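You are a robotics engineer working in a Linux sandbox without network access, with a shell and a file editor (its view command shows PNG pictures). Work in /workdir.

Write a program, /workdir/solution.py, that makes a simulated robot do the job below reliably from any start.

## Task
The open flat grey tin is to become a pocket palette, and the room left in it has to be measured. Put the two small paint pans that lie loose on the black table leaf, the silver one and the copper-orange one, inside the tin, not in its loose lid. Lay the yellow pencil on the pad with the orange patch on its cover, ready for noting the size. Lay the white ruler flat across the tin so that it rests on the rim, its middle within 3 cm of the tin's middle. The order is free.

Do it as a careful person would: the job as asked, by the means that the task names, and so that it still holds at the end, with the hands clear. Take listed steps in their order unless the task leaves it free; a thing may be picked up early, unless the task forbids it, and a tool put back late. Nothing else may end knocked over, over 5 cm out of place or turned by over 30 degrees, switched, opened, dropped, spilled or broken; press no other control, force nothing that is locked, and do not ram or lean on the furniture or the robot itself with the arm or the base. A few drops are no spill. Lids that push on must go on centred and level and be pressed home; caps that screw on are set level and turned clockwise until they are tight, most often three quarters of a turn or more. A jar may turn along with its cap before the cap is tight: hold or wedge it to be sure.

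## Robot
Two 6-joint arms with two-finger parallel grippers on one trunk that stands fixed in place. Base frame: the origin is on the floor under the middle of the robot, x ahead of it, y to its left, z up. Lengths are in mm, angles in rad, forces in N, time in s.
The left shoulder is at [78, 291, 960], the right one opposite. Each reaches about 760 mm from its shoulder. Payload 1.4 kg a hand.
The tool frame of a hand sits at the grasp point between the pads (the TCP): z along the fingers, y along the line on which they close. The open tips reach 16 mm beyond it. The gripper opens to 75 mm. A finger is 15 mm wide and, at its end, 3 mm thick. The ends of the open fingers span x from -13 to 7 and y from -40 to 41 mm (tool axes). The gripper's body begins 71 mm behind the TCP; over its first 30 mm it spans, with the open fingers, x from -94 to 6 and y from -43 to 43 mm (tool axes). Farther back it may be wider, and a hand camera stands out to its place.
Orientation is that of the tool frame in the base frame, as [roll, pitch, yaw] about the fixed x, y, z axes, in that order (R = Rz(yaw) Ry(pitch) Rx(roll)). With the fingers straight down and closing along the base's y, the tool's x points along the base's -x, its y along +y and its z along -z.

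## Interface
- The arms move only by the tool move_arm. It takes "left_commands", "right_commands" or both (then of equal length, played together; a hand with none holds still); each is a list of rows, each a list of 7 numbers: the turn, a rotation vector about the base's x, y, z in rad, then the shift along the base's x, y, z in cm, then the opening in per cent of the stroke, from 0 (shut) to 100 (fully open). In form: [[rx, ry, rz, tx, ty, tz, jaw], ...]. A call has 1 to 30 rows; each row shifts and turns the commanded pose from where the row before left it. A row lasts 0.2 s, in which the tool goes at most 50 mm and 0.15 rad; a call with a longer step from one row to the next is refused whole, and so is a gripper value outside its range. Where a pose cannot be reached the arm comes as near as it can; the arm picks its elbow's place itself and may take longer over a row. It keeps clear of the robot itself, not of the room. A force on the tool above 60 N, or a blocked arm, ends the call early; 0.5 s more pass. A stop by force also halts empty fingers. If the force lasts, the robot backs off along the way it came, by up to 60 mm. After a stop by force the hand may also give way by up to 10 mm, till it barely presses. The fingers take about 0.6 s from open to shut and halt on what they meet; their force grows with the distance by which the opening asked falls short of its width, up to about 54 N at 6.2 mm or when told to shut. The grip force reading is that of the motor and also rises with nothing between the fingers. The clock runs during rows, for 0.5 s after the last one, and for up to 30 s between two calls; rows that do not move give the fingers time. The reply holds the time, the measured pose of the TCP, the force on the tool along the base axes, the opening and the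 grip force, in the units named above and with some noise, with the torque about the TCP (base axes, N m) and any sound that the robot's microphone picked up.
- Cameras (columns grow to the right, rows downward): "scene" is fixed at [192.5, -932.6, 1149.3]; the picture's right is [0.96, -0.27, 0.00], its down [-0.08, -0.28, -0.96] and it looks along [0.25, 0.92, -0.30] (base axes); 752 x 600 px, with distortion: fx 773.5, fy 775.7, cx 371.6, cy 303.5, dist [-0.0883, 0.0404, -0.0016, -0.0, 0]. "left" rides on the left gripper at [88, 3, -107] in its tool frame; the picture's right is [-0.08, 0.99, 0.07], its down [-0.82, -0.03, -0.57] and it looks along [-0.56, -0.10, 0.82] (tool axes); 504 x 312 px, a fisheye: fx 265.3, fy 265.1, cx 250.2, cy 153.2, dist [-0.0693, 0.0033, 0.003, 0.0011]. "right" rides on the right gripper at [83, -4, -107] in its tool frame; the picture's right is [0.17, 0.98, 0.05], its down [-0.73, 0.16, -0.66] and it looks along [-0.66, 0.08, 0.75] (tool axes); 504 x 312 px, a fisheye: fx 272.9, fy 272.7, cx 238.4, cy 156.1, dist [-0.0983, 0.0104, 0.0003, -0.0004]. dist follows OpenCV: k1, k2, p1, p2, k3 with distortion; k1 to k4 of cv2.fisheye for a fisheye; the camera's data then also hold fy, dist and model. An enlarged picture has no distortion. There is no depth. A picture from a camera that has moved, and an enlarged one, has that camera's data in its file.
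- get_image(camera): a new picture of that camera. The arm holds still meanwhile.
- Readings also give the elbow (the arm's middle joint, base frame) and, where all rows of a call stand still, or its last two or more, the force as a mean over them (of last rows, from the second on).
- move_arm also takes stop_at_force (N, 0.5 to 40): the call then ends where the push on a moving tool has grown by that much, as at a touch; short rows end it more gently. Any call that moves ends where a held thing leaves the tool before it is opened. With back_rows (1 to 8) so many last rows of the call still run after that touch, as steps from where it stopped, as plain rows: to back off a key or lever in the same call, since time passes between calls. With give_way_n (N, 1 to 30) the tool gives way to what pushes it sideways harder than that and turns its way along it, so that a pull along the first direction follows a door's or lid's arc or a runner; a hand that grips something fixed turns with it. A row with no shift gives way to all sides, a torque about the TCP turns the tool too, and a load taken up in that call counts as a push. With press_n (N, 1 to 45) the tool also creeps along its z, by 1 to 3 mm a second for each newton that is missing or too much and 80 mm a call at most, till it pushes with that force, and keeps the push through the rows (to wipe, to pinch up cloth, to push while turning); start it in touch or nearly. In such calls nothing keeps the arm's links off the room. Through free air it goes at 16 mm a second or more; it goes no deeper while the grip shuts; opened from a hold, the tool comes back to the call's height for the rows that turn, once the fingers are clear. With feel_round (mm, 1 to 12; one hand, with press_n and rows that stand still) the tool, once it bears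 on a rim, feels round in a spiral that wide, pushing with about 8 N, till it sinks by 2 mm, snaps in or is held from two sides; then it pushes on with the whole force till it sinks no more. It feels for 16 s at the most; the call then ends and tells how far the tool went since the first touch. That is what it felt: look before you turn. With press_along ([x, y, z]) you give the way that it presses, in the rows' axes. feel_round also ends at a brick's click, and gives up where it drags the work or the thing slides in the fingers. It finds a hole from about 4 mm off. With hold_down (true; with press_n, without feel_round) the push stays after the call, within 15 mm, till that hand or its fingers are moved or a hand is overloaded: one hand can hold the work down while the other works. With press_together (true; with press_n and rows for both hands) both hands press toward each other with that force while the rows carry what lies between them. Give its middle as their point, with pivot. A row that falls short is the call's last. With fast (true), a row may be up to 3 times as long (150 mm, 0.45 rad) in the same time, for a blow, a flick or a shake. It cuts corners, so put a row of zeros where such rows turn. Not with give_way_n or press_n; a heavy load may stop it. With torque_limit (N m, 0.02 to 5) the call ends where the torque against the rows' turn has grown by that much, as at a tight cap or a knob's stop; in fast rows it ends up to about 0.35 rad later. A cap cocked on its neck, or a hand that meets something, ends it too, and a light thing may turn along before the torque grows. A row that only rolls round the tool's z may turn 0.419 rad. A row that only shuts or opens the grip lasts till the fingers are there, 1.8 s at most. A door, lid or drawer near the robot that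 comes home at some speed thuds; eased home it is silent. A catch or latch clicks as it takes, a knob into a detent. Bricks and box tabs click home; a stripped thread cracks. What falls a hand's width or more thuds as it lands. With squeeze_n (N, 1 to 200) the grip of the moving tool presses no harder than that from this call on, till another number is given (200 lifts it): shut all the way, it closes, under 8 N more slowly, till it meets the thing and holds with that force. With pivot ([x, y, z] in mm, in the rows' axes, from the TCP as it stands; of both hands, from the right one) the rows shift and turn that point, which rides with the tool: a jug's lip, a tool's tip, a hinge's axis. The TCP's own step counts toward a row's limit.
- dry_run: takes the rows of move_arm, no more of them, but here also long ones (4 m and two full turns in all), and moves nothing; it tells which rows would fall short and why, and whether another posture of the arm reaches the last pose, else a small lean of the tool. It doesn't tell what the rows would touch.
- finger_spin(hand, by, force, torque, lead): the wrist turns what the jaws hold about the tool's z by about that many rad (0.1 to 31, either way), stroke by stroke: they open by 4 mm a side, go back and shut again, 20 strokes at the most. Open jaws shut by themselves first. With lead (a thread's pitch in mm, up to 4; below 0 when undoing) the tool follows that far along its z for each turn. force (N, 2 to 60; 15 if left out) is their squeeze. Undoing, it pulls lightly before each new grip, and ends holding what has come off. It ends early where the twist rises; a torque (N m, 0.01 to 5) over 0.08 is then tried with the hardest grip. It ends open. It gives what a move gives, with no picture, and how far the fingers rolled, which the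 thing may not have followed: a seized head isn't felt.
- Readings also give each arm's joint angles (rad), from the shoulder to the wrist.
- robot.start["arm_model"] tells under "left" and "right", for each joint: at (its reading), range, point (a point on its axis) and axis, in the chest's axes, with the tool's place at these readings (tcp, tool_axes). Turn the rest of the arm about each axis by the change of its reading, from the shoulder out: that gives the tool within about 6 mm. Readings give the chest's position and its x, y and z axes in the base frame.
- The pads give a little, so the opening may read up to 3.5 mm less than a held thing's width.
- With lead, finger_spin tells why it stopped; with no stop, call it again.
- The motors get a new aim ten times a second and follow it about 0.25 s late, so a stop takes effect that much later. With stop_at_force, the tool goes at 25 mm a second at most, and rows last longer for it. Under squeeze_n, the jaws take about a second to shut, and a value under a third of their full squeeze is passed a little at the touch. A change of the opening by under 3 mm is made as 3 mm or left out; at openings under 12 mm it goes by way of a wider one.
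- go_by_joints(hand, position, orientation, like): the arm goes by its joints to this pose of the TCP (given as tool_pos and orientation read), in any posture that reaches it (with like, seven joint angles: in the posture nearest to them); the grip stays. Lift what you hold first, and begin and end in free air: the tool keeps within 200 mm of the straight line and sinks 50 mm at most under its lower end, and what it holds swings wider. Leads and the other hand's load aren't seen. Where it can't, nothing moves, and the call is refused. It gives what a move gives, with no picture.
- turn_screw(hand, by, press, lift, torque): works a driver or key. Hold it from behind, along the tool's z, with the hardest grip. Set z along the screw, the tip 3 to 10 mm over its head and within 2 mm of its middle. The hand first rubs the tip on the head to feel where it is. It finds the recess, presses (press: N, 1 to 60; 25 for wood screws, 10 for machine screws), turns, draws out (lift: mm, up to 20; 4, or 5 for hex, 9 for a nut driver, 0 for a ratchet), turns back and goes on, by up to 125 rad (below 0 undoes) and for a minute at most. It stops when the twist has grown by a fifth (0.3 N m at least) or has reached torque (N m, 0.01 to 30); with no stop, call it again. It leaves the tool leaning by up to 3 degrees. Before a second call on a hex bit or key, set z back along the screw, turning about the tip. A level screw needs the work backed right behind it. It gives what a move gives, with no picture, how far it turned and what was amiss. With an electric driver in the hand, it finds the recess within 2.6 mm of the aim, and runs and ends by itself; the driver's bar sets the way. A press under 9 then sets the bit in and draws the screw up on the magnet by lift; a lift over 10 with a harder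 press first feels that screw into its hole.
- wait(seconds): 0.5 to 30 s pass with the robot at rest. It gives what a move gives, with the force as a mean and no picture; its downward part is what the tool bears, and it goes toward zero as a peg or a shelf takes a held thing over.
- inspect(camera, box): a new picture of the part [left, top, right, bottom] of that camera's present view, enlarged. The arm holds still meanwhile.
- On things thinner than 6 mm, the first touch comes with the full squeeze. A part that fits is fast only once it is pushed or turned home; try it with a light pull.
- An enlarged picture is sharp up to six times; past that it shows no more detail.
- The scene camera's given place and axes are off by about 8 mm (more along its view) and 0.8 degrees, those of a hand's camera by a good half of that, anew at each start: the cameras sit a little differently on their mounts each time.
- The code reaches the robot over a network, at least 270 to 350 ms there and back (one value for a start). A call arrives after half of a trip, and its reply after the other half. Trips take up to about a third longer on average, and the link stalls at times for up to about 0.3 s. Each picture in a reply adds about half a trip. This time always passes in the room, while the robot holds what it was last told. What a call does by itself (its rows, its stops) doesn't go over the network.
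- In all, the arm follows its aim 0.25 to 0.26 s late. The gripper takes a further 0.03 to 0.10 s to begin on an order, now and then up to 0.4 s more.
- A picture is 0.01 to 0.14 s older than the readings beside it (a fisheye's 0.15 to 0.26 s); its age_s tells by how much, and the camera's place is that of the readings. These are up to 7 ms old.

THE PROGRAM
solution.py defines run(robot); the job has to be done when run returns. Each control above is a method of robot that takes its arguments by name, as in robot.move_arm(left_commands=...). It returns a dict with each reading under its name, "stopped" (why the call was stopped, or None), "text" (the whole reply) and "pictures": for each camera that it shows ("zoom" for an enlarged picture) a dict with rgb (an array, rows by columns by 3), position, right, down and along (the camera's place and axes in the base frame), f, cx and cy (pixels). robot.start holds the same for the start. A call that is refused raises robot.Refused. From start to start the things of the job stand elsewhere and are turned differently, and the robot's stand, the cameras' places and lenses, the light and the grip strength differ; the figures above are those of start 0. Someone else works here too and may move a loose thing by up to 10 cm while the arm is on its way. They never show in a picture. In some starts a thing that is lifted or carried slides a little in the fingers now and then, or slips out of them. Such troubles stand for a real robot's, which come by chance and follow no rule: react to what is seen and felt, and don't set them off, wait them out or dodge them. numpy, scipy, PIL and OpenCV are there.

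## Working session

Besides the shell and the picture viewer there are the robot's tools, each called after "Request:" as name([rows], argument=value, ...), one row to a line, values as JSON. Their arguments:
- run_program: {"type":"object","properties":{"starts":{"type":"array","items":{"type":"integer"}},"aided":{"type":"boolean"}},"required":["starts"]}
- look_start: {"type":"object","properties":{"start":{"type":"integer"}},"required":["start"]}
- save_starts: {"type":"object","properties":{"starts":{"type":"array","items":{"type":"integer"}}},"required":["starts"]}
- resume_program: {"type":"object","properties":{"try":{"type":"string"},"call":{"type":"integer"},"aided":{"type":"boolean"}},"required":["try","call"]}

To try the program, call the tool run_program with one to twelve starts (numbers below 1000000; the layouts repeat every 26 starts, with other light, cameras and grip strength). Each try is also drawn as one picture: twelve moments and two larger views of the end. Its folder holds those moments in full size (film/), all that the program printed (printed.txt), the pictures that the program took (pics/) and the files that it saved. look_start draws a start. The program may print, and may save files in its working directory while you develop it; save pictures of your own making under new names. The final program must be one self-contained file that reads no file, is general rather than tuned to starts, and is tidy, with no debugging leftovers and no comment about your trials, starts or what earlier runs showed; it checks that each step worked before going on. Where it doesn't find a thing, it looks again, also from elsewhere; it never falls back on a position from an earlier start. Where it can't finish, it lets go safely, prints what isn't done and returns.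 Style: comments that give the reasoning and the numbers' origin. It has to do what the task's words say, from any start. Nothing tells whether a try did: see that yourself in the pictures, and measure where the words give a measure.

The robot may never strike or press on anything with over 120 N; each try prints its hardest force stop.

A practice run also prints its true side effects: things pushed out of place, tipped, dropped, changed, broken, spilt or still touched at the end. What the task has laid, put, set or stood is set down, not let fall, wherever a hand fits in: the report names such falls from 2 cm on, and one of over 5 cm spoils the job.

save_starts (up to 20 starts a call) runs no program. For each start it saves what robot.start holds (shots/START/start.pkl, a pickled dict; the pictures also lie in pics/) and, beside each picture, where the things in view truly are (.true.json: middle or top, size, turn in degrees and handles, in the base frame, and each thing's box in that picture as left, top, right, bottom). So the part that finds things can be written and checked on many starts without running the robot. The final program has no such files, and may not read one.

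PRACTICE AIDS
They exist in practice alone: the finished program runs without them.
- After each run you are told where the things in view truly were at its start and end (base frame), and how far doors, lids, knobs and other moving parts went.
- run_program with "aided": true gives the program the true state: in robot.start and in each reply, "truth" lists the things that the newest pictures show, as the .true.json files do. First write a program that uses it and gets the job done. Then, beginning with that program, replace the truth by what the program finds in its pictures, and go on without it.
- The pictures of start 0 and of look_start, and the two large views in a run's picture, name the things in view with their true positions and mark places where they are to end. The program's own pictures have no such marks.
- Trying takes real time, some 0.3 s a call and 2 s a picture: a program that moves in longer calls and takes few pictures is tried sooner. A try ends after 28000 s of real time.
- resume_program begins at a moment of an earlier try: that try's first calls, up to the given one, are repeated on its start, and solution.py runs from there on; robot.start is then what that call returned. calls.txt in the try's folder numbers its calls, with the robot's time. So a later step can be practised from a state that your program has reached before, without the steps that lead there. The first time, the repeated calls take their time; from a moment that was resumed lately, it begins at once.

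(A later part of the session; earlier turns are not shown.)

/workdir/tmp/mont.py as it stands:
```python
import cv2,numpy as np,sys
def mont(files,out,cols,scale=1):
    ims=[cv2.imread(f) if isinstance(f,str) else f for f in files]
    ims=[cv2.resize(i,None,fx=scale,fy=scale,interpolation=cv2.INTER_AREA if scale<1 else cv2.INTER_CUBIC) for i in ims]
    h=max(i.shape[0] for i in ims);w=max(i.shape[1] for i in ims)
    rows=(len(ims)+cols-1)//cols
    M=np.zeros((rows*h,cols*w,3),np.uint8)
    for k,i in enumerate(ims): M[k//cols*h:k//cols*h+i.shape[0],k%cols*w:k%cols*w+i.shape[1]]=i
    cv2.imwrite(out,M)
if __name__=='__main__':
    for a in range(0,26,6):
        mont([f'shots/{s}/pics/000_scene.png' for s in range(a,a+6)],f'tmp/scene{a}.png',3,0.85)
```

View /workdir/tmp/h.png

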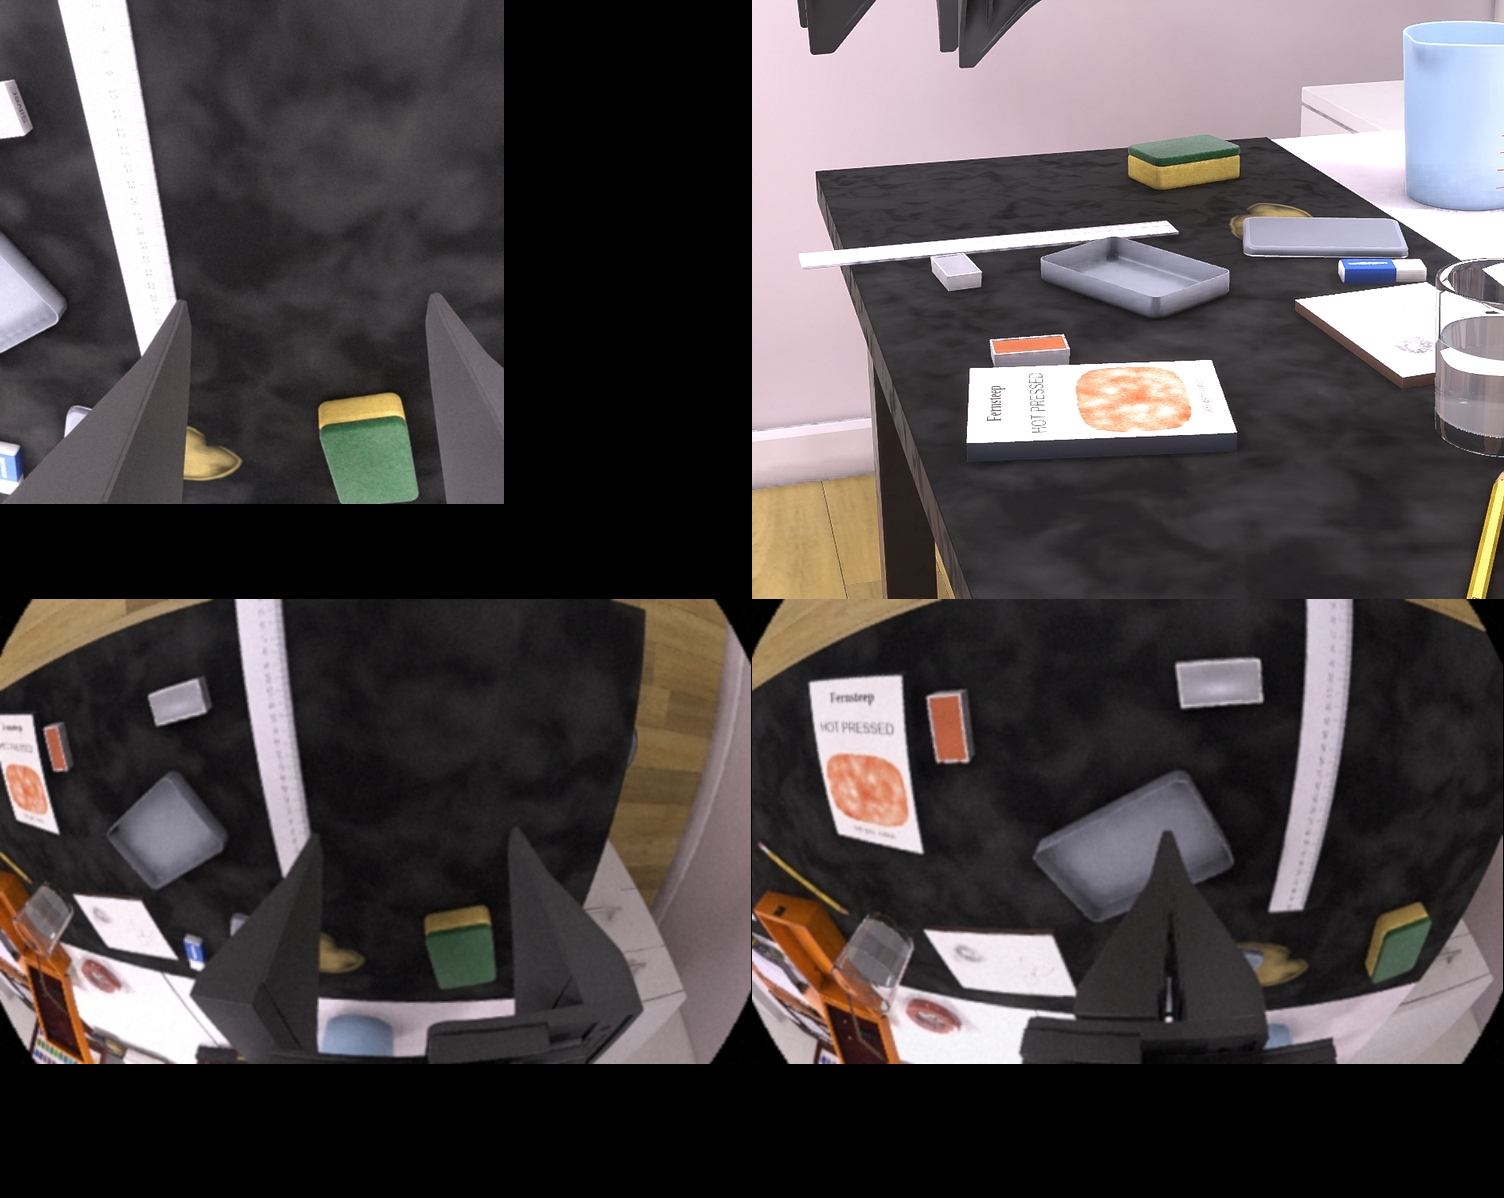

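```bash
cd /workdir; mkdir -p dev; cat > dev/collect.py <<'E'
import numpy as np, pickle
from scipy.spatial.transform import Rotation as Rot
DOWN=np.diag([-1.,1,-1])
def att(yaw,pitch,roll): return Rot.from_euler('ZXY',[yaw,roll,-pitch]).as_matrix()@DOWN
def ik(side,p,R):
    z=R[:,2];x=R[:,0]
    w=p-166.3*z-44*x-np.array([60,300*side,960.])
    az=np.arctan2(w[1],w[0]);u=np.array([np.cos(az),np.sin(az),0]);m=np.array([-u[1],u[0],0])
    tot=np.arctan2(z@u,z[2])%(2*np.pi)
    r=w@u-20-74*np.sin(tot);h=w[2]-74*np.cos(tot);d=np.hypot(r,h)
    if d>505 or d<150: return None
    q2=np.arctan2(r,h)-np.arccos((264**2+d*d-252.3**2)/(2*264*d))
    q3=np.pi-np.arccos((264**2+252.3**2-d*d)/(2*264*252.3))+0.24
    q4=tot-q2-q3
    a5=np.cross(z,m);a5/=np.linalg.norm(a5)
    q6=np.arctan2(-R[:,1]@a5,-x@a5)
    if abs(q4)>1.48 or abs(q6)>1.95: return None
    return az,q2,q3,q4,np.arcsin(z@m),q6
def run(robot):
    LOG=[];last=[robot.start]
    rng=np.random.default_rng(int(robot.start['left_tool_pos'][0]*10))
    cmd={h:(np.array(robot.start[h+'_tool_pos']),Rot.from_euler('xyz',robot.start[h+'_orientation']).as_matrix(),np.zeros(3)) for h in('left','right')}
    def go(h,p,a,jaw):
        p0,R0,a0=cmd[h];p=np.array(p,float);a=np.array(a,float)
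        n=int(max(np.linalg.norm(p-p0)/40,np.linalg.norm(a-a0)/.11,3))+1
        rows=[]
        for i in range(1,n+1):
            R=att(*(a0+(a-a0)*i/n));rows.append([*Rot.from_matrix(R@R0.T).as_rotvec(),*((p-p0)/n/10),jaw]);R0=R
        rows.append([0]*6+[jaw])
        for i in range(0,len(rows),30):
            r=robot.move_arm(**{h+'_commands':[[float(v) for v in x] for x in rows[i:i+30]]})
        cmd[h]=(p,R0,a);last[0]=r
        LOG.append(('move',h,p,a,r))
        if r['stopped'] or np.linalg.norm(p-r[h+'_tool_pos'])>12: print(h,p,a,r[h+'_tool_pos'],r['stopped'],r['text'].split('\n')[-1])
    def pic(h,tag):
        r=robot.get_image(camera=h);LOG.append((tag,h,r,last[0]))
    T={t['name']:t for t in robot.start['truth'] if 'centre' in t}
    tin=np.array(T['grey flat tin']['centre'])
    for h,s in(('left',1),('right',-1)):
        for jaw in(100,50,0):
            go(h,[400,300*s,1060],[0,1.1,0],jaw);pic(h,'finger')
        go(h,[260,400*s,980],[0,0,0],0)
    for h,s in(('left',1),('right',-1)):
        k=0
        while k<22:
            p=np.array([rng.uniform(tin[0]-200,tin[0]+30),s*rng.uniform(-50,350),rng.uniform(905,960)])
            if s>0 and p[1]>50 and rng.random()<.5: p[2]=rng.uniform(860,900)
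            a=np.array([rng.uniform(-1.5,1.5)-.4*s,rng.uniform(-.3,.6),rng.uniform(-.2,.2)])
            p0,_,a0=cmd[h]
            if any(ik(s,p0+(p-p0)*t,att(*(a0+(a-a0)*t))) is None for t in(.25,.5,.75,1)): continue
            go(h,p,a,0);pic(h,'view');k+=1
        go(h,[260,400*s,980],[0,0,0],0)
    pic('scene','scene')
    pickle.dump((robot.start,LOG),open('log.pkl','wb'))
E
cp dev/collect.py solution.py; python3 -c "
from solution import *
print(ik(1,np.array([398.7, 98.3, 902.0]),Rot.from_euler('xyz',[-3.136, 0.005, 3.131]).as_matrix()))"
```

```text
(np.float64(-0.4849703654398172), np.float64(0.65255852658078), np.float64(1.2664279559606422), np.float64(1.2156036640842862), np.float64(-0.0026911945533700165), np.float64(0.47437315274896874))
```

Request:
run_program(starts=[0,3,12], aided=true)

```text
start 0: the program ran to its end; ended at 187 s after 105 calls; force stops 0; side effects: ruler lies in pencil tin, not on its rim; picture: runs/004_start0/film.png
truly, at the start (base frame, mm): metallic silver paint pan middle [357.0, 134.0, 786.0], turned -174.0 degrees; grey flat tin top [479.0, 79.0, 783.0], turned 29.0 degrees; metallic copper paint pan middle [376.0, -38.0, 786.0], turned 85.0 degrees; pencil middle [533.0, -350.0, 784.0], turned 56.0 degrees; hot pressed pocket pad middle [396.0, -134.0, 786.0]; white ruler middle [399.0, 206.0, 782.0], turned 1.0 degrees; grey flat tin middle [479.0, 79.0, 789.0], turned 29.0 degrees; grey flat tin lid middle [654.0, 143.0, 784.0], turned -109.0 degrees; sponge middle [605.0, 358.0, 795.0]; water glass middle [612.0, -217.0, 826.0], turned -101.0 degrees; pencil drawing block middle [632.0, -68.0, 784.0], turned -85.0 degrees
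truly, at the end (base frame, mm): metallic silver paint pan middle [357.0, 134.0, 786.0], turned -174.0 degrees; grey flat tin top [479.0, 79.0, 783.0], turned 29.0 degrees; metallic copper paint pan middle [376.0, -38.0, 786.0], turned 85.0 degrees; pencil middle [533.0, -350.0, 784.0], turned 56.0 degrees; hot pressed pocket pad middle [396.0, -134.0, 786.0]; white ruler middle [399.0, 206.0, 782.0], turned 1.0 degrees; grey flat tin middle [479.0, 79.0, 789.0], turned 29.0 degrees; sponge middle [605.0, 358.0, 795.0]; water glass middle [612.0, -217.0, 826.0], turned -101.0 degrees
truly, parts that move: lid stay turns from 0 (shut) to 145 (open) degrees: 145 at the start, 145 to 145 on the way, 145 at the end; lid stay turns from 0 (shut) to 145 (open) degrees: 145 at the start, 145 to 145 on the way, 145 at the end; lid stay turns from 0 (shut) to 145 (open) degrees: 145 at the start, 145 to 145 on the way, 145 at the end; first elastic loop slides from 0 (shut) to 5 (open) mm: -0 at the start, -0 to -0 on the way, -0 at the end

start 3: the program ran to its end; ended at 185 s after 105 calls; force stops 0; side effects: ruler lies in pencil tin, not on its rim; picture: runs/004_start3/film.png
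truly, at the start (base frame, mm): metallic silver paint pan middle [562.0, -42.0, 791.0], turned -7.0 degrees; grey flat tin top [649.0, 19.0, 788.0], turned -4.0 degrees; metallic copper paint pan middle [530.0, 131.0, 791.0], turned 3.0 degrees; pencil middle [669.0, -302.0, 788.0], turned 70.0 degrees; hot pressed pocket pad middle [677.0, -129.0, 791.0]; white ruler middle [563.0, 228.0, 786.0], turned 6.0 degrees; grey flat tin middle [649.0, 19.0, 793.0], turned -4.0 degrees
truly, at the end (base frame, mm): metallic silver paint pan middle [562.0, -42.0, 791.0], turned -7.0 degrees; grey flat tin top [649.0, 19.0, 788.0], turned -4.0 degrees; metallic copper paint pan middle [530.0, 131.0, 791.0], turned 3.0 degrees; pencil middle [669.0, -302.0, 788.0], turned 70.0 degrees; hot pressed pocket pad middle [677.0, -129.0, 791.0]; white ruler middle [563.0, 228.0, 786.0], turned 6.0 degrees; grey flat tin middle [649.0, 19.0, 793.0], turned -4.0 degrees
truly, parts that move: lid stay turns from 0 (shut) to 145 (open) degrees: 145 at the start, 145 to 145 on the way, 145 at the end

start 12: the program ran to its end; ended at 191 s after 105 calls; force stops 0; side effects: ruler lies in pencil tin, not on its rim; picture: runs/004_start12/film.png
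truly, at the start (base frame, mm): metallic silver paint pan middle [375.0, 45.0, 784.0], turned 168.0 degrees; grey flat tin top [487.0, 107.0, 781.0], turned 106.0 degrees; metallic copper paint pan middle [334.0, 291.0, 784.0], turned 0.0 degrees; pencil middle [526.0, -238.0, 782.0], turned -114.0 degrees; hot pressed pocket pad middle [389.0, -98.0, 784.0]; white ruler middle [417.0, 399.0, 779.0], turned 8.0 degrees; grey flat tin middle [487.0, 107.0, 786.0], turned 106.0 degrees; water glass middle [633.0, -148.0, 824.0], turned -90.0 degrees; pencil drawing block middle [665.0, 39.0, 782.0], turned -81.0 degrees
truly, at the end (base frame, mm): metallic silver paint pan middle [375.0, 45.0, 784.0], turned 168.0 degrees; grey flat tin top [487.0, 107.0, 781.0], turned 106.0 degrees; metallic copper paint pan middle [334.0, 291.0, 784.0], turned 0.0 degrees; pencil middle [526.0, -238.0, 782.0], turned -114.0 degrees; hot pressed pocket pad middle [389.0, -98.0, 784.0]; white ruler middle [417.0, 399.0, 779.0], turned 8.0 degrees; grey flat tin middle [487.0, 107.0, 786.0], turned 106.0 degrees; sponge middle [612.0, 461.0, 793.0]
truly, parts that move: lid stay turns from 0 (shut) to 145 (open) degrees: 145 at the start, 145 to 145 on the way, 145 at the end; lid stay turns from 0 (shut) to 145 (open) degrees: 145 at the start, 145 to 145 on the way, 145 at the end; lid stay turns from 0 (shut) to 145 (open) degrees: 145 at the start, 145 to 145 on the way, 145 at the end; second elastic loop slides from 0 (shut) to 5 (open) mm: -0 at the start, -0 to -0 on the way, -0 at the end; first elastic loop slides from 0 (shut) to 5 (open) mm: -0 at the start, -0 to -0 on the way, -0 at the end; lower elastic cord slides from 0 (shut) to 3 (open) mm: -0 at the start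, -0 to -0 on the way, -0 at the end; fifth elastic loop slides from 0 (shut) to 5 (open) mm: -0 at the start, -0 to -0 on the way, -0 at the end; fourth elastic loop slides from 0 (shut) to 5 (open) mm: -0 at the start, -0 to -0 on the way, -0 at the end
```

```bash
cd /workdir; cat runs/004_start*/printed.txt | cut -c1-300; cat > dev/v0.py <<'E'
import numpy as np, cv2, pickle, json
from scipy.spatial.transform import Rotation as Rot
np.set_printoptions(precision=2,suppress=True,linewidth=200)
class Cam:
    def __init__(s,d):
        s.rgb=np.asarray(d['rgb']);s.p=np.array(d['position'],float)
        s.R=Rot.from_matrix(np.array([d['right'],d['down'],d['along']]).T).as_matrix()
        s.f=np.array([d['f'],d.get('fy',d['f'])]);s.c=np.array([d['cx'],d['cy']]);s.k=d.get('dist');s.model=d.get('model')
        s.g=cv2.cvtColor(s.rgb,cv2.COLOR_RGB2GRAY).astype(np.float32)
    def pix(s,q):
        if s.model=='fisheye':
            r=np.hypot(q[...,0],q[...,1])+1e-9;t=np.arctan2(r,q[...,2]);u=t*t;k=s.k
            xy=q[...,:2]*(t*(1+u*(k[0]+u*(k[1]+u*(k[2]+u*k[3]))))/r)[...,None]
        else:
            xy=q[...,:2]/q[...,2:]
            if s.model:
                k=s.k;x,y=xy[...,0],xy[...,1];u=x*x+y*y;a=1+u*(k[0]+u*(k[1]+u*k[4]))
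                xy=np.stack([x*a+2*k[2]*x*y+k[3]*(u+2*x*x),y*a+k[2]*(u+2*y*y)+2*k[3]*x*y],-1)
        return xy*s.f+s.c+OFF
    def proj(s,P,R=None,p=None):
        return s.pix((P-(s.p if p is None else p))@(s.R if R is None else R))
OFF=0
def rect(l,w,step,gap):
    P=[];N=[]
    for a,b,ax in((l,w,0),(w,l,1)):
        t=np.linspace(-a/2+gap,a/2-gap,max(3,int(a/step)))
        for sg in(1,-1):
            p=np.zeros((len(t),2));n=p.copy();p[:,ax]=t;p[:,1-ax]=sg*b/2;n[:,1-ax]=sg;P.append(p);N.append(n)
    return np.vstack(P),np.vstack(N)
SH={'grey flat tin':(80,123,0,17,9),'grey flat tin lid':(84,127,0,8,9),'hot pressed pocket pad':(149,106,11.5,11.5,3),'metallic copper paint pan':(26,48,0,12,3),'metallic silver paint pan':(26,48,0,12,3),'pencil drawing block':(148,105,8,8,3),'white ruler':(300,32,0,3,3)}
def truth(lists):
    T={}
    for L in lists:
        for t in L:
            if 'centre' in t and t['name'] not in T:
                if 'corners' in t:
                    c=np.array(t['corners']);d=c[0]-c[1] if np.linalg.norm(c[0]-c[1])>np.linalg.norm(c[2]-c[1]) else c[2]-c[1];yaw=np.arctan2(d[1],d[0])
                else: yaw=np.radians(t.get('yaw',0))
                T[t['name']]=np.array([*t['centre'][:2],yaw])
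                if t['name']=='grey flat tin': z=t['foot_top_z'][0]
    return T,z
def pts(name,pose,z0,cp):
    l,w,lo,hi,gap=SH[name];P,N=rect(l,w,6,gap);c,s=np.cos(pose[2]),np.sin(pose[2]);M=np.array([[c,s],[-s,c]])
    P=P@M+pose[:2];N=N@M;near=((cp[:2]-P)*N).sum(1)>0
    return np.c_[P,z0+np.where(near,lo,hi)],np.c_[N,0*near],near
def edges(cam,P,N,rng):
    u=cam.proj(P);T=np.c_[-N[:,1],N[:,0],N[:,2]];t=cam.proj(P+T)-u;n=np.c_[t[:,1],-t[:,0]];n/=np.linalg.norm(n,axis=1)[:,None]
    n*=np.sign(((cam.proj(P+N)-u)*n).sum(1))[:,None]
    s=np.arange(-rng-3,rng+3.01,.5);U=(u[:,None]+n[:,None]*s[None,:,None]).astype(np.float32)
    v=cv2.remap(cam.g,U[...,0],U[...,1],cv2.INTER_LINEAR,borderValue=np.nan)
    g=v[:,4:-8]-v[:,8:-4];out=v[:,12:];sc=np.nan_to_num(np.where(out<70,g,0)*(out>4))
    k=sc[:,1:-1].argmax(1)+1;i=np.arange(len(k));a,b,c=g[i,k-1],g[i,k],g[i,k+1]
    ok=(sc[i,k]>15)&(b>=a)&(b>=c);d=s[6:-6][k]+.25*(a-c)/np.minimum(a-2*b+c,-1e-3)
    return u+n*d[:,None],n,ok
E
cat > dev/an1.py <<'E'
import sys;sys.path.insert(0,'dev')
from v0 import *
from scipy.optimize import least_squares
run=sys.argv[1]
st,L=pickle.load(open(f'runs/{run}/log.pkl','rb'))
T,z0=truth([st['truth']]+[l[2]['truth'] for l in L if l[0]!='move'])
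names=[n for n in T if n in SH and 'tin' not in n]
out=[];ims=[];prev={'left':np.zeros(6),'right':np.zeros(6)}
for l in L:
    if l[0]!='view':continue
    h=l[1];cam=Cam(l[2]['pictures'][h]);R0,p0=cam.R,cam.p;tcp=np.array(l[3][h+'_tool_pos'])
    def setp(x):
        D=Rot.from_rotvec(x[:3]).as_matrix();cam.R=D@R0;cam.p=tcp+D@(p0-tcp)+x[3:]
    best=None;rs=np.random.default_rng(0)
    for tr in range(12):
        x=prev[h]*(tr!=1)+(tr>1)*np.r_[rs.normal(0,.04,3),rs.normal(0,4,3)]
        for rng in(20,12,8,5,3,2):
            setp(x);PN=[pts(n,T[n],z0,cam.p) for n in names];P=np.vstack([a[0] for a in PN]);N=np.vstack([a[1] for a in PN])
            e,n,ok=edges(cam,P,N,rng)
            def f(x):
                setp(x);return np.r_[((cam.proj(P[ok])-e[ok])*n[ok]).sum(1),x[:3]/.06,x[3:]/10]
            r=least_squares(f,x,loss='cauchy',f_scale=rng/3,x_scale=[.01]*3+[2]*3,max_nfev=6);x=r.x
        sc=(abs(r.fun[:-6])<1).sum()
        if best is None or sc>best[0]:best=(sc,x,ok.sum())
    x=best[1];prev[h]=x;setp(x)
    out.append((h,l[3],l[2]['pictures'][h],cam.R,cam.p,best[0]))
    if len(out)%2: print(h[0],tcp.round(),np.round(l[3][h+'_joint angles'][6],1),np.degrees(x[:3]).round(1),x[3:].round(1),best[0],best[2])
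    im=cam.rgb[...,::-1].copy()
    for n in T:
        if n in SH:
            for u in cam.proj(pts(n,T[n],z0,cam.p)[0]): cv2.circle(im,(int(round(u[0])),int(round(u[1]))),0,(0,0,255))
    ims.append(im)
pickle.dump((T,z0,out),open(f'tmp/{run}.pkl','wb'))
sys.path.insert(0,'tmp');from mont import mont
mont(ims[::5],'tmp/h.png',3)
E
time python3 dev/an1.py 004_start0
```

```text
l [397. 163. 920.] 0.8 [-0.2  1.2  2.4] [-3.9 -3.5 -0.6] 206 210
l [392.  82. 883.] 0.3 [0.3 1.  2.6] [-4.7  1.7 -1.2] 229 250
l [404.  43. 948.] -0.7 [0.7 1.6 2.4] [-3.   8.  -1.4] 162 170
l [440. 326. 892.] -0.8 [-0.6  1.   2.7] [-3.9  1.7  3.9] 235 242
l [420. 219. 862.] 0.7 [-0.1  1.2  2.5] [-0.2 -5.3  3.9] 191 191
l [458. 304. 880.] 1.0 [-1.   0.1  1.9] [ 1.4 -6.2 -4. ] 22 22
l [367. 304. 936.] -0.1 [-1.7  0.9  2. ] [-7.4 -2.7 -2.9] 246 246
l [296.  95. 949.] 0.0 [-0.1  1.3  1.8] [-5.7  5.4 -7. ] 250 257
l [284. 194. 878.] -0.0 [0.1 0.7 2.7] [-4.  -1.4  0.2] 211 212
l [426. 212. 896.] 0.1 [-1.   1.4  2.3] [-6.2 -1.  -2.1] 254 254
l [504.  80. 941.] -0.2 [0.1 2.1 2. ] [-8.5  0.2 -0.5] 178 189
r [ 444. -311.  959.] 0.8 [-0.1 -3.7 -0.2] [2.  1.7 2.4] 50 50
r [ 369. -250.  932.] -0.4 [ 1.2 -3.6 -0.6] [ 0.5  2.6 -2.7] 189 189
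r [279.  -8. 916.] 0.6 [ 2.4 -2.6 -0.5] [-5.6  3.4  1.3] 306 310
r [ 390. -119.  954.] -1.2 [ 1.6 -2.5 -1. ] [-2.3  2.6  3. ] 168 175
r [ 449. -264.  932.] 0.0 [-0.1 -3.5 -0.6] [-3.4 -0.2  0.4] 229 237
r [471. -64. 910.] 1.4 [ 1.3 -3.7 -0.4] [-5.   5.3  2.4] 137 143
r [ 310. -114.  930.] 1.6 [ 1.8 -4.1 -0.5] [-1.4  6.5 -1.5] 167 185
r [ 370. -261.  942.] 0.3 [ 0.8 -3.7 -0.3] [-4.7  2.8  4.5] 159 163
r [ 356. -142.  912.] 0.8 [ 1.3 -3.7 -0.7] [-4.1  2.6  3. ] 217 224
r [ 296. -273.  905.] -0.1 [ 0.3 -3.7 -0.4] [ 2.2  1.1 -3.4] 204 208
r [ 320. -155.  929.] 0.4 [ 2.2 -3.2 -0.2] [-4.4  5.2  1.9] 265 271
real	0m12.134s
user	0m12.013s
sys	0m0.210s
```

View /workdir/tmp/h.png

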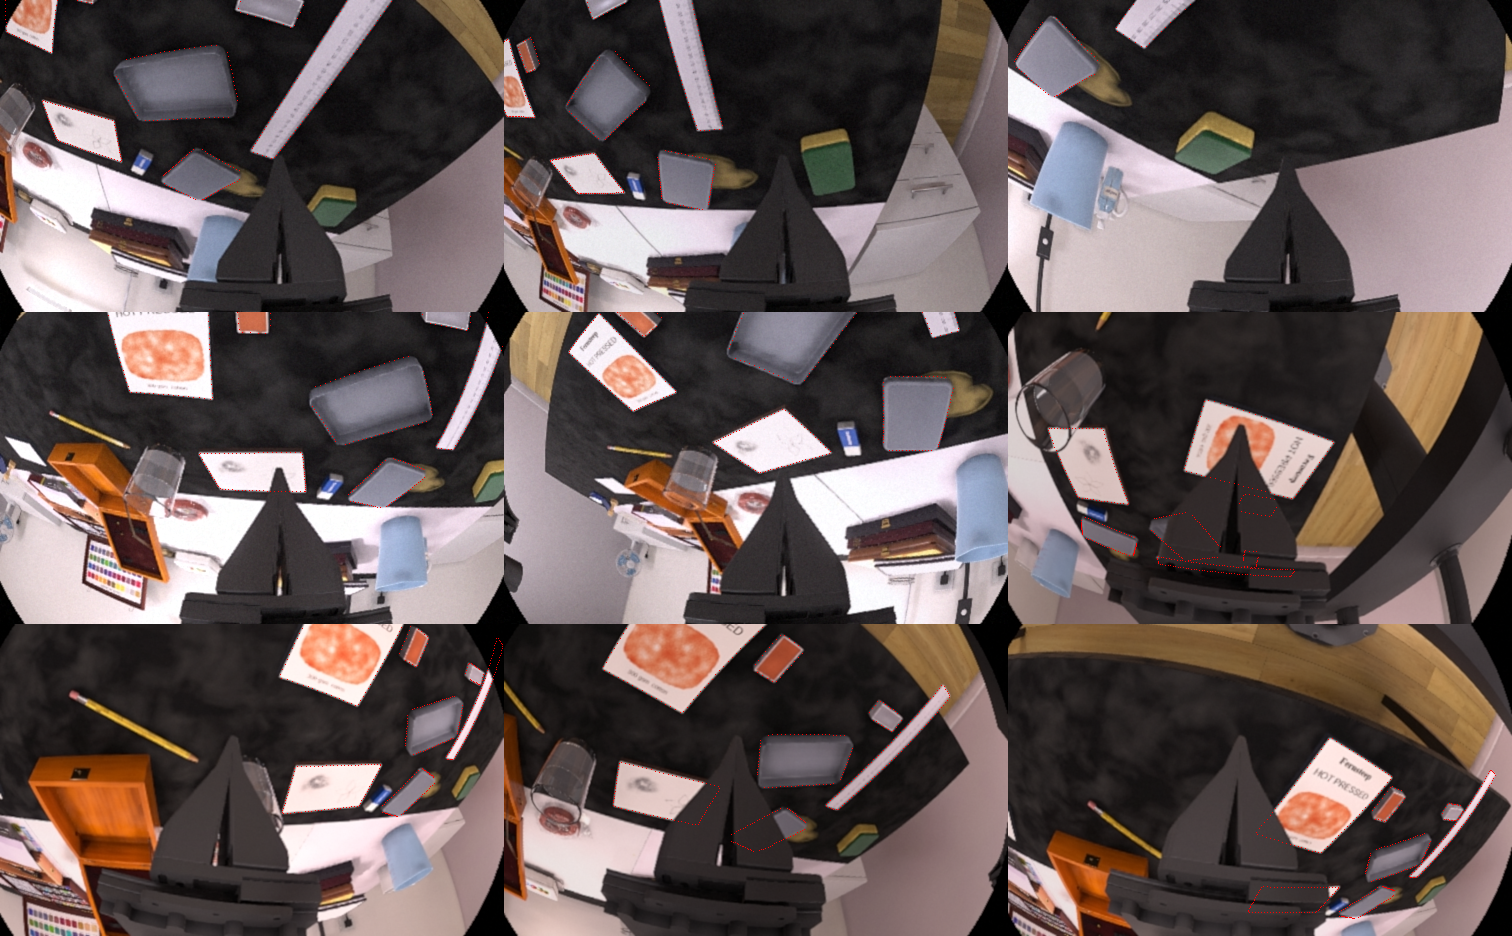

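```bash
cd /workdir; python3 dev/an1.py 004_start3 >/dev/null; python3 dev/an1.py 004_start12 > /dev/null; cat > dev/an2.py <<'E'
import sys;sys.path.insert(0,'dev')
from v0 import *
import v0
for run in sys.argv[1:]:
    T,z0,out=pickle.load(open(f'tmp/{run}.pkl','rb'))
    names=[n for n in T if n in SH and 'tin' not in n];T0={n:T[n].copy() for n in T}
    V=[]
    for h,r,d,R,p,sc in out:
        if sc<60: continue
        c=Cam(d);c.R0,c.p0=c.R,c.p;c.R,c.p=R,p;c.h=h;c.r=r;c.tcp=np.array(r[h+'_tool_pos']);V.append(c)
    no=3*len(names)+2;bias=np.zeros(2)
    for it in range(6):
        n=no+6*len(V);H=np.zeros((n,n));g=np.zeros(n);res=[]
        for k,c in enumerate(V):
            for j,nm in enumerate(names):
                P,N,near=pts(nm,T[nm],z0,c.p);e,nn,ok=edges(c,P,N,2)
                if ok.sum()<4: continue
                P,e,nn=P[ok],e[ok],nn[ok];u=c.proj(P);b=int(c.h=='right');r=((e-u)*nn).sum(1)-bias[b]
                G=np.stack([((c.proj(P+.01*d)-u)*nn).sum(1)*100 for d in np.eye(3)],1)
                J=np.zeros((len(P),n));J[:,3*j:3*j+2]=G[:,:2];J[:,3*j+2]=np.cross(P-[*T[nm][:2],0],G)[:,2];J[:,no-2+b]=1
                J[:,no+6*k:no+6*k+3]=-np.cross(P-c.tcp,G);J[:,no+6*k+3:no+6*k+6]=-G
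                w=1/(.3**2+r**2);H+=J.T@(J*w[:,None]);g+=J.T@(w*r);res.append(r)
        for j,nm in enumerate(names):
            w=1/np.array([.3,.3,.005])**2;H[range(3*j,3*j+3),range(3*j,3*j+3)]+=w;g[3*j:3*j+3]+=w*(T0[nm]-T[nm])
        x=np.linalg.solve(H+1e-6*np.eye(n),g);bias+=x[no-2:no]
        for j,nm in enumerate(names):T[nm]=T[nm]+x[3*j:3*j+3]
        for k,c in enumerate(V):
            d=x[no+6*k:no+6*k+6];D=Rot.from_rotvec(d[:3]).as_matrix();c.R=D@c.R;c.p=c.tcp+D@(c.p-c.tcp)+d[3:];c.H=H[no+6*k:no+6*k+6,no+6*k:no+6*k+6]
    print(run,len(V),'mad',np.median(abs(np.concatenate(res))),'bias',bias)
    for nm in T:
        if nm not in SH: continue
        A=[];B=[]
        for c in V:
            P,N,near=pts(nm,T[nm],z0,c.p);e,nn,ok=edges(c,P,N,3);u=c.proj(P);r=((e-u)*nn).sum(1)-bias[int(c.h=='right')]
            G=np.stack([((c.proj(P+.01*d)-u)*nn).sum(1)*100 for d in np.eye(3)],1);gn=(G*N).sum(1);a=abs(N[:,:2]@[np.cos(T[nm][2]),np.sin(T[nm][2])])>.5
            A.append(np.c_[gn*a/2,gn*~a/2,G[:,2]*near,G[:,2]*~near,G[:,:2],np.cross(P-[*T[nm][:2],0],G)[:,2]/57][ok]);B.append(r[ok])
        A=np.vstack(A);B=np.concatenate(B);w=np.ones(len(B))
        for _ in range(8): x=np.linalg.lstsq(A*w[:,None],B*w,rcond=None)[0];w=1/np.hypot(.3,B-A@x)
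        print('  ',nm,np.array(SH[nm][:4])+x[:4],x[4:],np.median(abs(B-A@x)).round(2),len(B))
    pickle.dump([(c.h,c.r,c.R0,c.p0,c.R,c.p,c.H) for c in V],open(f'tmp/{run}_b.pkl','wb'))
E
python3 dev/an2.py 004_start0 004_start3 004_start12
cat > dev/an3.py <<'E'
import sys;sys.path.insert(0,'dev')
from v0 import *
def chain(m,q):
    R=np.eye(3);t=np.array([0,0,960.]);A=[];P=[]
    for j in (0,1,3,4,5,6):
        a=np.array(m['axis'][j]);a/=np.linalg.norm(a);p=np.array(m['point'][j]);A.append(R@a);P.append(R@p+t)
        D=Rot.from_rotvec(a*(q[j]-m['at'][j])).as_matrix();t=t+R@(p-D@p);R=R@D
    return np.array(A),np.array(P),R@m['tcp']+t
def feats(m,h,r):
    A,P,tcp=chain(m,r[h+'_joint angles']);Rt=Rot.from_euler('xyz',r[h+'_orientation']).as_matrix()
    J=np.c_[A,np.cross(A,tcp-P)].T
    F={'off':J,'tool':np.block([[Rt,0*Rt],[0*Rt,Rt]])}
    F['base']=np.block([[np.eye(3),np.zeros((3,3))],[np.cross(np.eye(3),tcp-P[0]).T,np.eye(3)]])
    ms=[(1,1.3,(P[1]+P[2])/2),(2,1.0,(P[2]+P[3])/2),(3,.45,(P[3]+P[4])/2),(4,.4,P[5]),(5,.8,tcp-Rt[:,2]*100-Rt[:,0]*40)]
    tau=np.array([sum(A[j]@np.cross(c-P[j],[0,0,-9.81*mm]) for k,mm,c in ms if k>=j) for j in range(6)])/1000
    F['flex']=(J*tau)[:,1:5];F['lash']=(J*np.tanh(tau/.05))[:,3:5]
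    q=np.array(r[h+'_joint angles'])[[0,1,3,4,5,6]]
    F['gain']=J*(q-[0.3,.8,1.2,1.1,1.57,0])
    F['link']=np.array([[0,0,0,*((P[j+1]-P[j])/np.linalg.norm(P[j+1]-P[j]))] for j in(1,2)]).T
    W=np.r_[r[h+'_ft_torque'],np.array(r[h+'_wrist_force'])/1000];F['fric']=J*(J.T@W)
    return F,np.linalg.norm(tcp-r[h+'_tool_pos']),J,tau
if __name__=='__main__':
  for run in sys.argv[1:]:
    st,L=pickle.load(open(f'runs/{run}/log.pkl','rb'));V=pickle.load(open(f'tmp/{run}_b.pkl','rb'))
    for hand in('left','right'):
        D=[]
        for h,r,R0,p0,R,p,H in V:
            if h!=hand:continue
            tcp=np.array(r[h+'_tool_pos']);E=R@R0.T;y=np.r_[Rot.from_matrix(E).as_rotvec(),p-tcp-E@(p0-tcp)]
            C=np.linalg.inv(H)*4+np.diag([.002]*3+[.5]*3)**2
            D.append((y,np.linalg.cholesky(np.linalg.inv(C)).T,*feats(st['arm_model'][h],h,r)))
        print(run,hand,len(D),'fk err',max(d[3] for d in D).round(1))
        for use in(['tool'],['off','tool'],['off','tool','flex'],['off','tool','lash'],['off','tool','base'],['off','tool','gain'],['off','tool','fric'],['off','tool','flex','lash']):
            X=[np.hstack([d[2][u] for u in use]) for d in D]
            pr=np.concatenate([{'off':[.05]*6,'tool':[.01]*3+[5]*3,'flex':[.01,.01,.03,.03],'lash':[.02]*2,'base':[.02]*3+[5]*3,'gain':[.03]*6,'fric':[.03]*6}[u] for u in use])
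            A=np.vstack([d[1]@x for d,x in zip(D,X)]+[np.diag(1/pr)]);b=np.concatenate([d[1]@d[0] for d in D]+[0*pr]);s=np.linalg.lstsq(A,b,rcond=None)[0]
            e=np.array([d[0]-x@s for d,x in zip(D,X)])*([57.3]*3+[1]*3)
            print('   ',' '.join(use).ljust(20),np.median(abs(e),0)*1.48,round(np.mean((A@s-b)**2),2), (s*np.where(pr<1,57.3,1)).round(1) if len(use)==4 else '')
E
python3 dev/an3.py 004_start0 004_start3 004_start12
```

```text
004_start0 42 mad 0.15212825685738463 bias [0.08 0.  ]
   metallic silver paint pan [25.79 48.09 -0.1  12.14] [ 0.01 -0.03 -0.02] 0.14 634
   metallic copper paint pan [26.22 48.3   0.6  12.22] [-0.21 -0.02  0.1 ] 0.17 668
   hot pressed pocket pad [148.77 105.89  11.14  11.7 ] [-0.01 -0.   -0.  ] 0.11 2346
   white ruler [299.65  32.08   0.66   2.49] [0.62 0.03 0.01] 0.14 2580
   grey flat tin [ 79.75 122.58   2.7   17.89] [-0.15 -1.05  0.14] 0.21 2095
   grey flat tin lid [ 82.72 131.5    5.88   7.36] [-4.85  0.49  0.13] 0.38 1350
   pencil drawing block [147.51 104.69   7.41   8.17] [ 0.23 -0.01  0.02] 0.13 2705
004_start3 44 mad 0.15445101238824288 bias [0.07 0.12]
   metallic silver paint pan [25.79 47.76  0.2  12.13] [-0.13 -0.07  0.04] 0.15 718
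   metallic copper paint pan [26.09 48.23  0.09 12.  ] [-0.01  0.    0.03] 0.17 685
   hot pressed pocket pad [148.5  105.84  11.26  11.88] [-0.12 -0.01  0.01] 0.12 2744
   white ruler [301.16  32.16   0.66   2.42] [0.25 0.04 0.01] 0.12 2614
   grey flat tin [ 78.65 121.76   2.64  18.25] [ 0.08 -0.38  0.02] 0.16 2200
   grey flat tin lid [ 82.64 133.45   5.49   7.35] [-6.59  1.32  0.34] 0.42 1364
   pencil drawing block [147.35 104.56   7.32   8.1 ] [ 0.49 -0.03  0.03] 0.14 2554
004_start12 44 mad 0.16229688562454855 bias [ 0.14 -0.11]
   metallic silver paint pan [25.95 47.88  0.27 12.34] [-0.11 -0.09  0.02] 0.19 612
   metallic copper paint pan [26.34 48.57  0.14 11.92] [-0.02 -0.17 -0.04] 0.2 415
   hot pressed pocket pad [148.85 105.84  11.15  11.73] [-0.05  0.02  0.02] 0.12 1480
   white ruler [301.48  32.58   0.83   2.45] [ 0.01  0.01 -0.02] 0.11 1819
   grey flat tin [ 79.2  122.17   3.26  18.63] [-0.09 -0.33 -0.12] 0.21 2054
   pencil drawing block [147.71 105.22   7.73   8.02] [ 0.26  0.   -0.02] 0.13 2764
   grey flat tin lid [ 82.82 125.04  -1.05   7.8 ] [-1.1   0.31 -0.04] 0.46 1057
004_start0 left 21 fk err 1.0
    tool                 [0.93 1.05 0.26 2.77 4.05 1.38] 43.79 
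    off tool             [0.36 0.23 0.2  2.33 2.34 1.28] 21.34 
    off tool flex        [0.35 0.29 0.25 1.44 2.5  1.35] 19.35 
    off tool lash        [0.39 0.23 0.22 2.07 2.53 1.43] 19.89 
    off tool base        [0.31 0.26 0.23 1.28 1.02 1.7 ] 15.71 
    off tool gain        [0.36 0.26 0.28 1.38 2.04 1.55] 18.49 
    off tool fric        [0.34 0.22 0.18 1.9  2.07 1.3 ] 19.38 
    off tool flex lash   [0.41 0.3  0.25 1.71 2.25 1.52] 18.78 [-0.9  0.9 -0.6  2.2 -0.9  1.5 -0.1 -0.9  0.   2.6 -4.1  4.   0.  -0.2  0.9 -0.9  0.2  0.3]
004_start0 right 21 fk err 0.9
    tool                 [1.76 2.15 0.39 2.68 3.89 2.76] 64.1 
    off tool             [0.26 0.36 0.17 2.   1.7  2.43] 7.7 
    off tool flex        [0.28 0.24 0.14 1.18 1.85 1.62] 4.51 
    off tool lash        [0.3  0.31 0.16 1.71 1.56 2.56] 6.67 
    off tool base        [0.13 0.2  0.24 1.41 1.38 1.23] 3.01 
    off tool gain        [0.25 0.19 0.15 1.77 1.14 1.75] 2.96 
    off tool fric        [0.32 0.36 0.21 2.07 1.41 2.19] 6.03 
    off tool flex lash   [0.26 0.27 0.14 1.33 1.97 1.49] 4.23 [ 0.9 -3.7  3.2 -3.4  0.5  1.4 -0.4 -0.5  0.1  1.9 -1.2  0.4  0.2 -0.1  0.3  1.3  0.2  0.1]
004_start3 left 22 fk err 0.9
    tool                 [1.26 1.1  0.44 1.72 2.21 2.43] 28.59 
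    off tool             [0.39 0.17 0.24 2.7  2.31 1.11] 7.1 
    off tool flex        [0.34 0.21 0.22 2.01 2.26 0.95] 5.97 
    off tool lash        [0.35 0.22 0.26 2.56 2.27 1.17] 6.34 
    off tool base        [0.11 0.18 0.23 1.05 1.45 1.09] 2.69 
    off tool gain        [0.26 0.27 0.27 1.63 1.59 1.26] 4.03 
    off tool fric        [0.35 0.21 0.22 1.78 2.4  1.22] 5.87 
    off tool flex lash   [0.28 0.21 0.2  2.2  2.22 1.  ] 5.61 [ 0.3  2.9 -3.8  2.2  1.1  0.9 -0.3 -0.  -0.   1.2  4.   0.1 -0.1  0.2 -0.3 -2.5  0.3  0.2]
004_start3 right 22 fk err 0.7
    tool                 [0.8  1.81 0.28 1.34 1.64 2.36] 32.89 
    off tool             [0.15 0.15 0.15 1.4  2.46 1.01] 2.74 
    off tool flex        [0.15 0.16 0.16 1.36 2.25 0.61] 2.23 
    off tool lash        [0.15 0.16 0.15 1.53 2.34 0.97] 2.56 
    off tool base        [0.09 0.15 0.17 1.08 1.53 1.49] 1.86 
    off tool gain        [0.16 0.13 0.1  0.6  0.79 0.45] 0.98 
    off tool fric        [0.1  0.17 0.15 1.25 2.34 0.69] 2.34 
    off tool flex lash   [0.1  0.16 0.15 1.4  2.24 0.52] 2.08 [ 0.7 -2.3  2.3 -2.9  1.1  1.4  0.6 -0.4  0.  -9.2  0.8  9.1  0.1 -0.   0.5 -1.   0.1  0.2]
004_start12 left 22 fk err 0.8
    tool                 [1.46 1.85 0.23 2.34 7.73 3.63] 49.35 
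    off tool             [0.31 0.37 0.33 1.16 2.97 3.56] 6.88 
    off tool flex        [0.34 0.41 0.33 1.49 2.64 1.7 ] 4.77 
    off tool lash        [0.3  0.31 0.33 1.91 2.9  3.68] 6.51 
    off tool base        [0.22 0.2  0.21 1.15 2.28 1.16] 2.6 
    off tool gain        [0.36 0.44 0.25 1.07 2.48 1.58] 4.52 
    off tool fric        [0.25 0.3  0.29 1.53 2.66 1.87] 4.87 
    off tool flex lash   [0.26 0.37 0.32 1.52 2.15 1.58] 4.24 [ 1.3 -2.5  5.1 -3.3  1.3 -3.6 -0.7 -0.4  0.1 -5.5 -0.2 -1.1  0.2 -0.5  0.6 -1.2  0.3  0.3]
004_start12 right 22 fk err 0.7
    tool                 [1.21 2.14 0.25 2.87 3.14 3.77] 61.12 
    off tool             [0.23 0.24 0.22 1.5  2.14 1.56] 8.49 
    off tool flex        [0.3  0.16 0.22 1.42 2.07 1.31] 5.65 
    off tool lash        [0.18 0.23 0.22 1.47 1.77 1.47] 8.05 
    off tool base        [0.25 0.31 0.15 1.24 1.94 1.49] 6.71 
    off tool gain        [0.29 0.18 0.25 1.16 2.07 0.72] 5.23 
    off tool fric        [0.35 0.39 0.15 1.35 1.84 1.33] 7.27 
    off tool flex lash   [0.28 0.21 0.22 1.37 1.98 1.28] 5.5 [ 1.1 -3.5  1.4 -3.2  1.5  0.6  0.  -0.4 -0.1 -8.4  8.6 -2.6  0.2  0.2  0.5 -0.4  0.   0.2]
```

```bash
cd /workdir; cat > dev/an4.py <<'E'
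import sys;sys.path.insert(0,'dev')
from an3 import *
from scipy.optimize import minimize
from scipy.linalg import block_diag,cho_factor,cho_solve
S=[]
for run in sys.argv[1:]:
    st,L=pickle.load(open(f'runs/{run}/log.pkl','rb'));V=pickle.load(open(f'tmp/{run}_b.pkl','rb'))
    for hand in('left','right'):
        Y=[];C=[];F=[];Js=[]
        for h,r,R0,p0,R,p,H in V:
            if h!=hand:continue
            tcp=np.array(r[h+'_tool_pos']);E=R@R0.T;y=np.r_[Rot.from_matrix(E).as_rotvec(),p-tcp-E@(p0-tcp)]
            if np.linalg.norm(y[3:])>22: print('skip',run,h,y);continue
            f,_,J,tau=feats(st['arm_model'][h],h,r);q=np.array(r[h+'_joint angles'])[[0,1,3,4,5,6]];A,P,_=chain(st['arm_model'][h],r[h+'_joint angles'])
            G={'off':f['off'],'toolr':f['tool'][:,:3],'toolt':f['tool'][:,3:],'baser':f['base'][:,:3],'baset':f['base'][:,3:],'flex23':f['flex'][:,:2],'flex45':f['flex'][:,2:],'lash':f['lash'],'gain':f['gain'],'link':f['link'],'fric':f['fric'][:,:3],'fricw':f['fric'][:,3:],
               'sin1':np.hstack([J*np.sin(q),J*np.cos(q)]),'sin2':np.hstack([J*np.sin(2*q),J*np.cos(2*q)])}
            ax=[]
            for j in range(5):
                a=A[j];b=A[j+1] if abs(A[j]@A[j+1])<.5 else (P[j+1]-P[j])/np.linalg.norm(P[j+1]-P[j]);ax+=[(v,P[j+1]) for v in(a,b,np.cross(a,b))]
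            G['linkr']=np.array([[*v,*np.cross(v,tcp-p)] for v,p in ax]).T;G['linkt']=np.array([[0,0,0,*v] for v,p in ax]).T
            Y.append(y);C.append(np.linalg.inv(H));F.append(G);Js.append(J)
        K={k:(lambda X:X@X.T)(np.vstack([g[k] for g in F])) for k in F[0]}
        K['meas']=block_diag(*C);K['jn123']=block_diag(*[J[:,:3]@J[:,:3].T for J in Js]);K['jn456']=block_diag(*[J[:,3:]@J[:,3:].T for J in Js])
        K['nr']=np.diag([1,1,1,0,0,0.]*len(Y));K['nt']=np.diag([0,0,0.,1,1,1]*len(Y))
        S.append((np.concatenate(Y),K))
keys=list(S[0][1]);mm=('toolt','baset','link','linkt','meas','nt');unit=np.array([1 if k in mm else 1/57.3 for k in keys])
def nll(x):
    v=(np.exp(x)*unit)**2;t=0;g=np.zeros(len(x))
    for y,K in S:
        M=sum(a*K[k] for a,k in zip(v,keys));Mi=np.linalg.inv(M);a=Mi@y;t+=y@a+np.linalg.slogdet(M)[1]
        g+=[2*vv*((Mi*K[k]).sum()-a@K[k]@a) for vv,k in zip(v,keys)]
    return t,g
r=minimize(nll,np.zeros(len(keys))-.5,jac=True,method='L-BFGS-B',bounds=[(-6,3)]*len(keys))
print({k:round(float(np.exp(x)),3) for k,x in zip(keys,r.x)})
v=(np.exp(r.x)*unit)**2
for y,K in S:
    Mi=np.linalg.inv(sum(a*K[k] for a,k in zip(v,keys)));a=Mi@y
    e=np.array([np.linalg.solve(Mi[i:i+6,i:i+6],a[i:i+6]) for i in range(0,len(y),6)])*([57.3]*3+[1]*3)
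    print('LOO',np.median(abs(e),0)*1.48,abs(e).max(0))
E
python3 dev/an4.py 004_start0 004_start3 004_start12
```

```text
skip 004_start0 left [ -0.19   0.02   0.03  -0.02 -15.93 -42.65]
skip 004_start3 left [ 0.02  0.06 -0.03 10.78 24.74 13.43]
skip 004_start12 right [ -0.08  -0.06   0.01 -21.39   1.42  27.06]
{'off': 1.411, 'toolr': 0.41, 'toolt': 4.799, 'baser': 0.546, 'baset': 4.543, 'flex23': 0.025, 'flex45': 0.259, 'lash': 0.119, 'gain': 0.069, 'link': 3.45, 'fric': 0.092, 'fricw': 0.023, 'sin1': 0.048, 'sin2': 0.049, 'linkr': 0.022, 'linkt': 0.318, 'meas': 2.762, 'jn123': 0.072, 'jn456': 0.002, 'nr': 0.002, 'nt': 0.372}
LOO [0.16 0.11 0.2  0.73 1.33 1.37] [0.53 0.24 0.36 2.65 4.18 5.15]
LOO [0.1  0.16 0.17 0.87 0.64 0.68] [0.31 0.36 0.27 1.45 1.48 2.67]
LOO [0.08 0.17 0.11 0.9  1.79 1.02] [0.67 0.27 0.54 3.69 3.07 4.74]
LOO [0.06 0.06 0.11 0.52 0.79 0.39] [0.2  0.3  0.34 1.27 1.65 1.67]
LOO [0.21 0.13 0.19 1.06 1.98 0.73] [0.98 0.31 0.71 2.17 3.76 4.8 ]
LOO [0.15 0.16 0.15 0.67 1.29 1.09] [0.27 0.38 0.29 1.68 3.33 3.9 ]
```

```bash
cd /workdir; cat > tmp/f.py <<'E'
import sys;sys.path.insert(0,'dev');sys.path.insert(0,'tmp')
from v0 import *
from mont import mont
ims=[]
for run in ['004_start0','004_start3','004_start12']:
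    st,L=pickle.load(open(f'runs/{run}/log.pkl','rb'))
    F=[l for l in L if l[0]=='finger']
    for l in (F[0],F[1],F[3]):
        h=l[1];c=Cam(l[2]['pictures'][h]);r=l[3];Rt=Rot.from_euler('xyz',r[h+'_orientation']).as_matrix();w=r[h+'_grip_width']/2
        im=c.rgb[...,::-1].copy()
        for u in c.proj(np.array([[x,y,z] for x in(7,-5) for y in(w,-w) for z in (16,)])@Rt.T+r[h+'_tool_pos']): cv2.circle(im,(int(u[0]),int(u[1])),1,(0,0,255))
        ims.append(im)
mont(ims,'tmp/h.png',3,1.1)
E
python3 tmp/f.py
```

```text
(no output)
```

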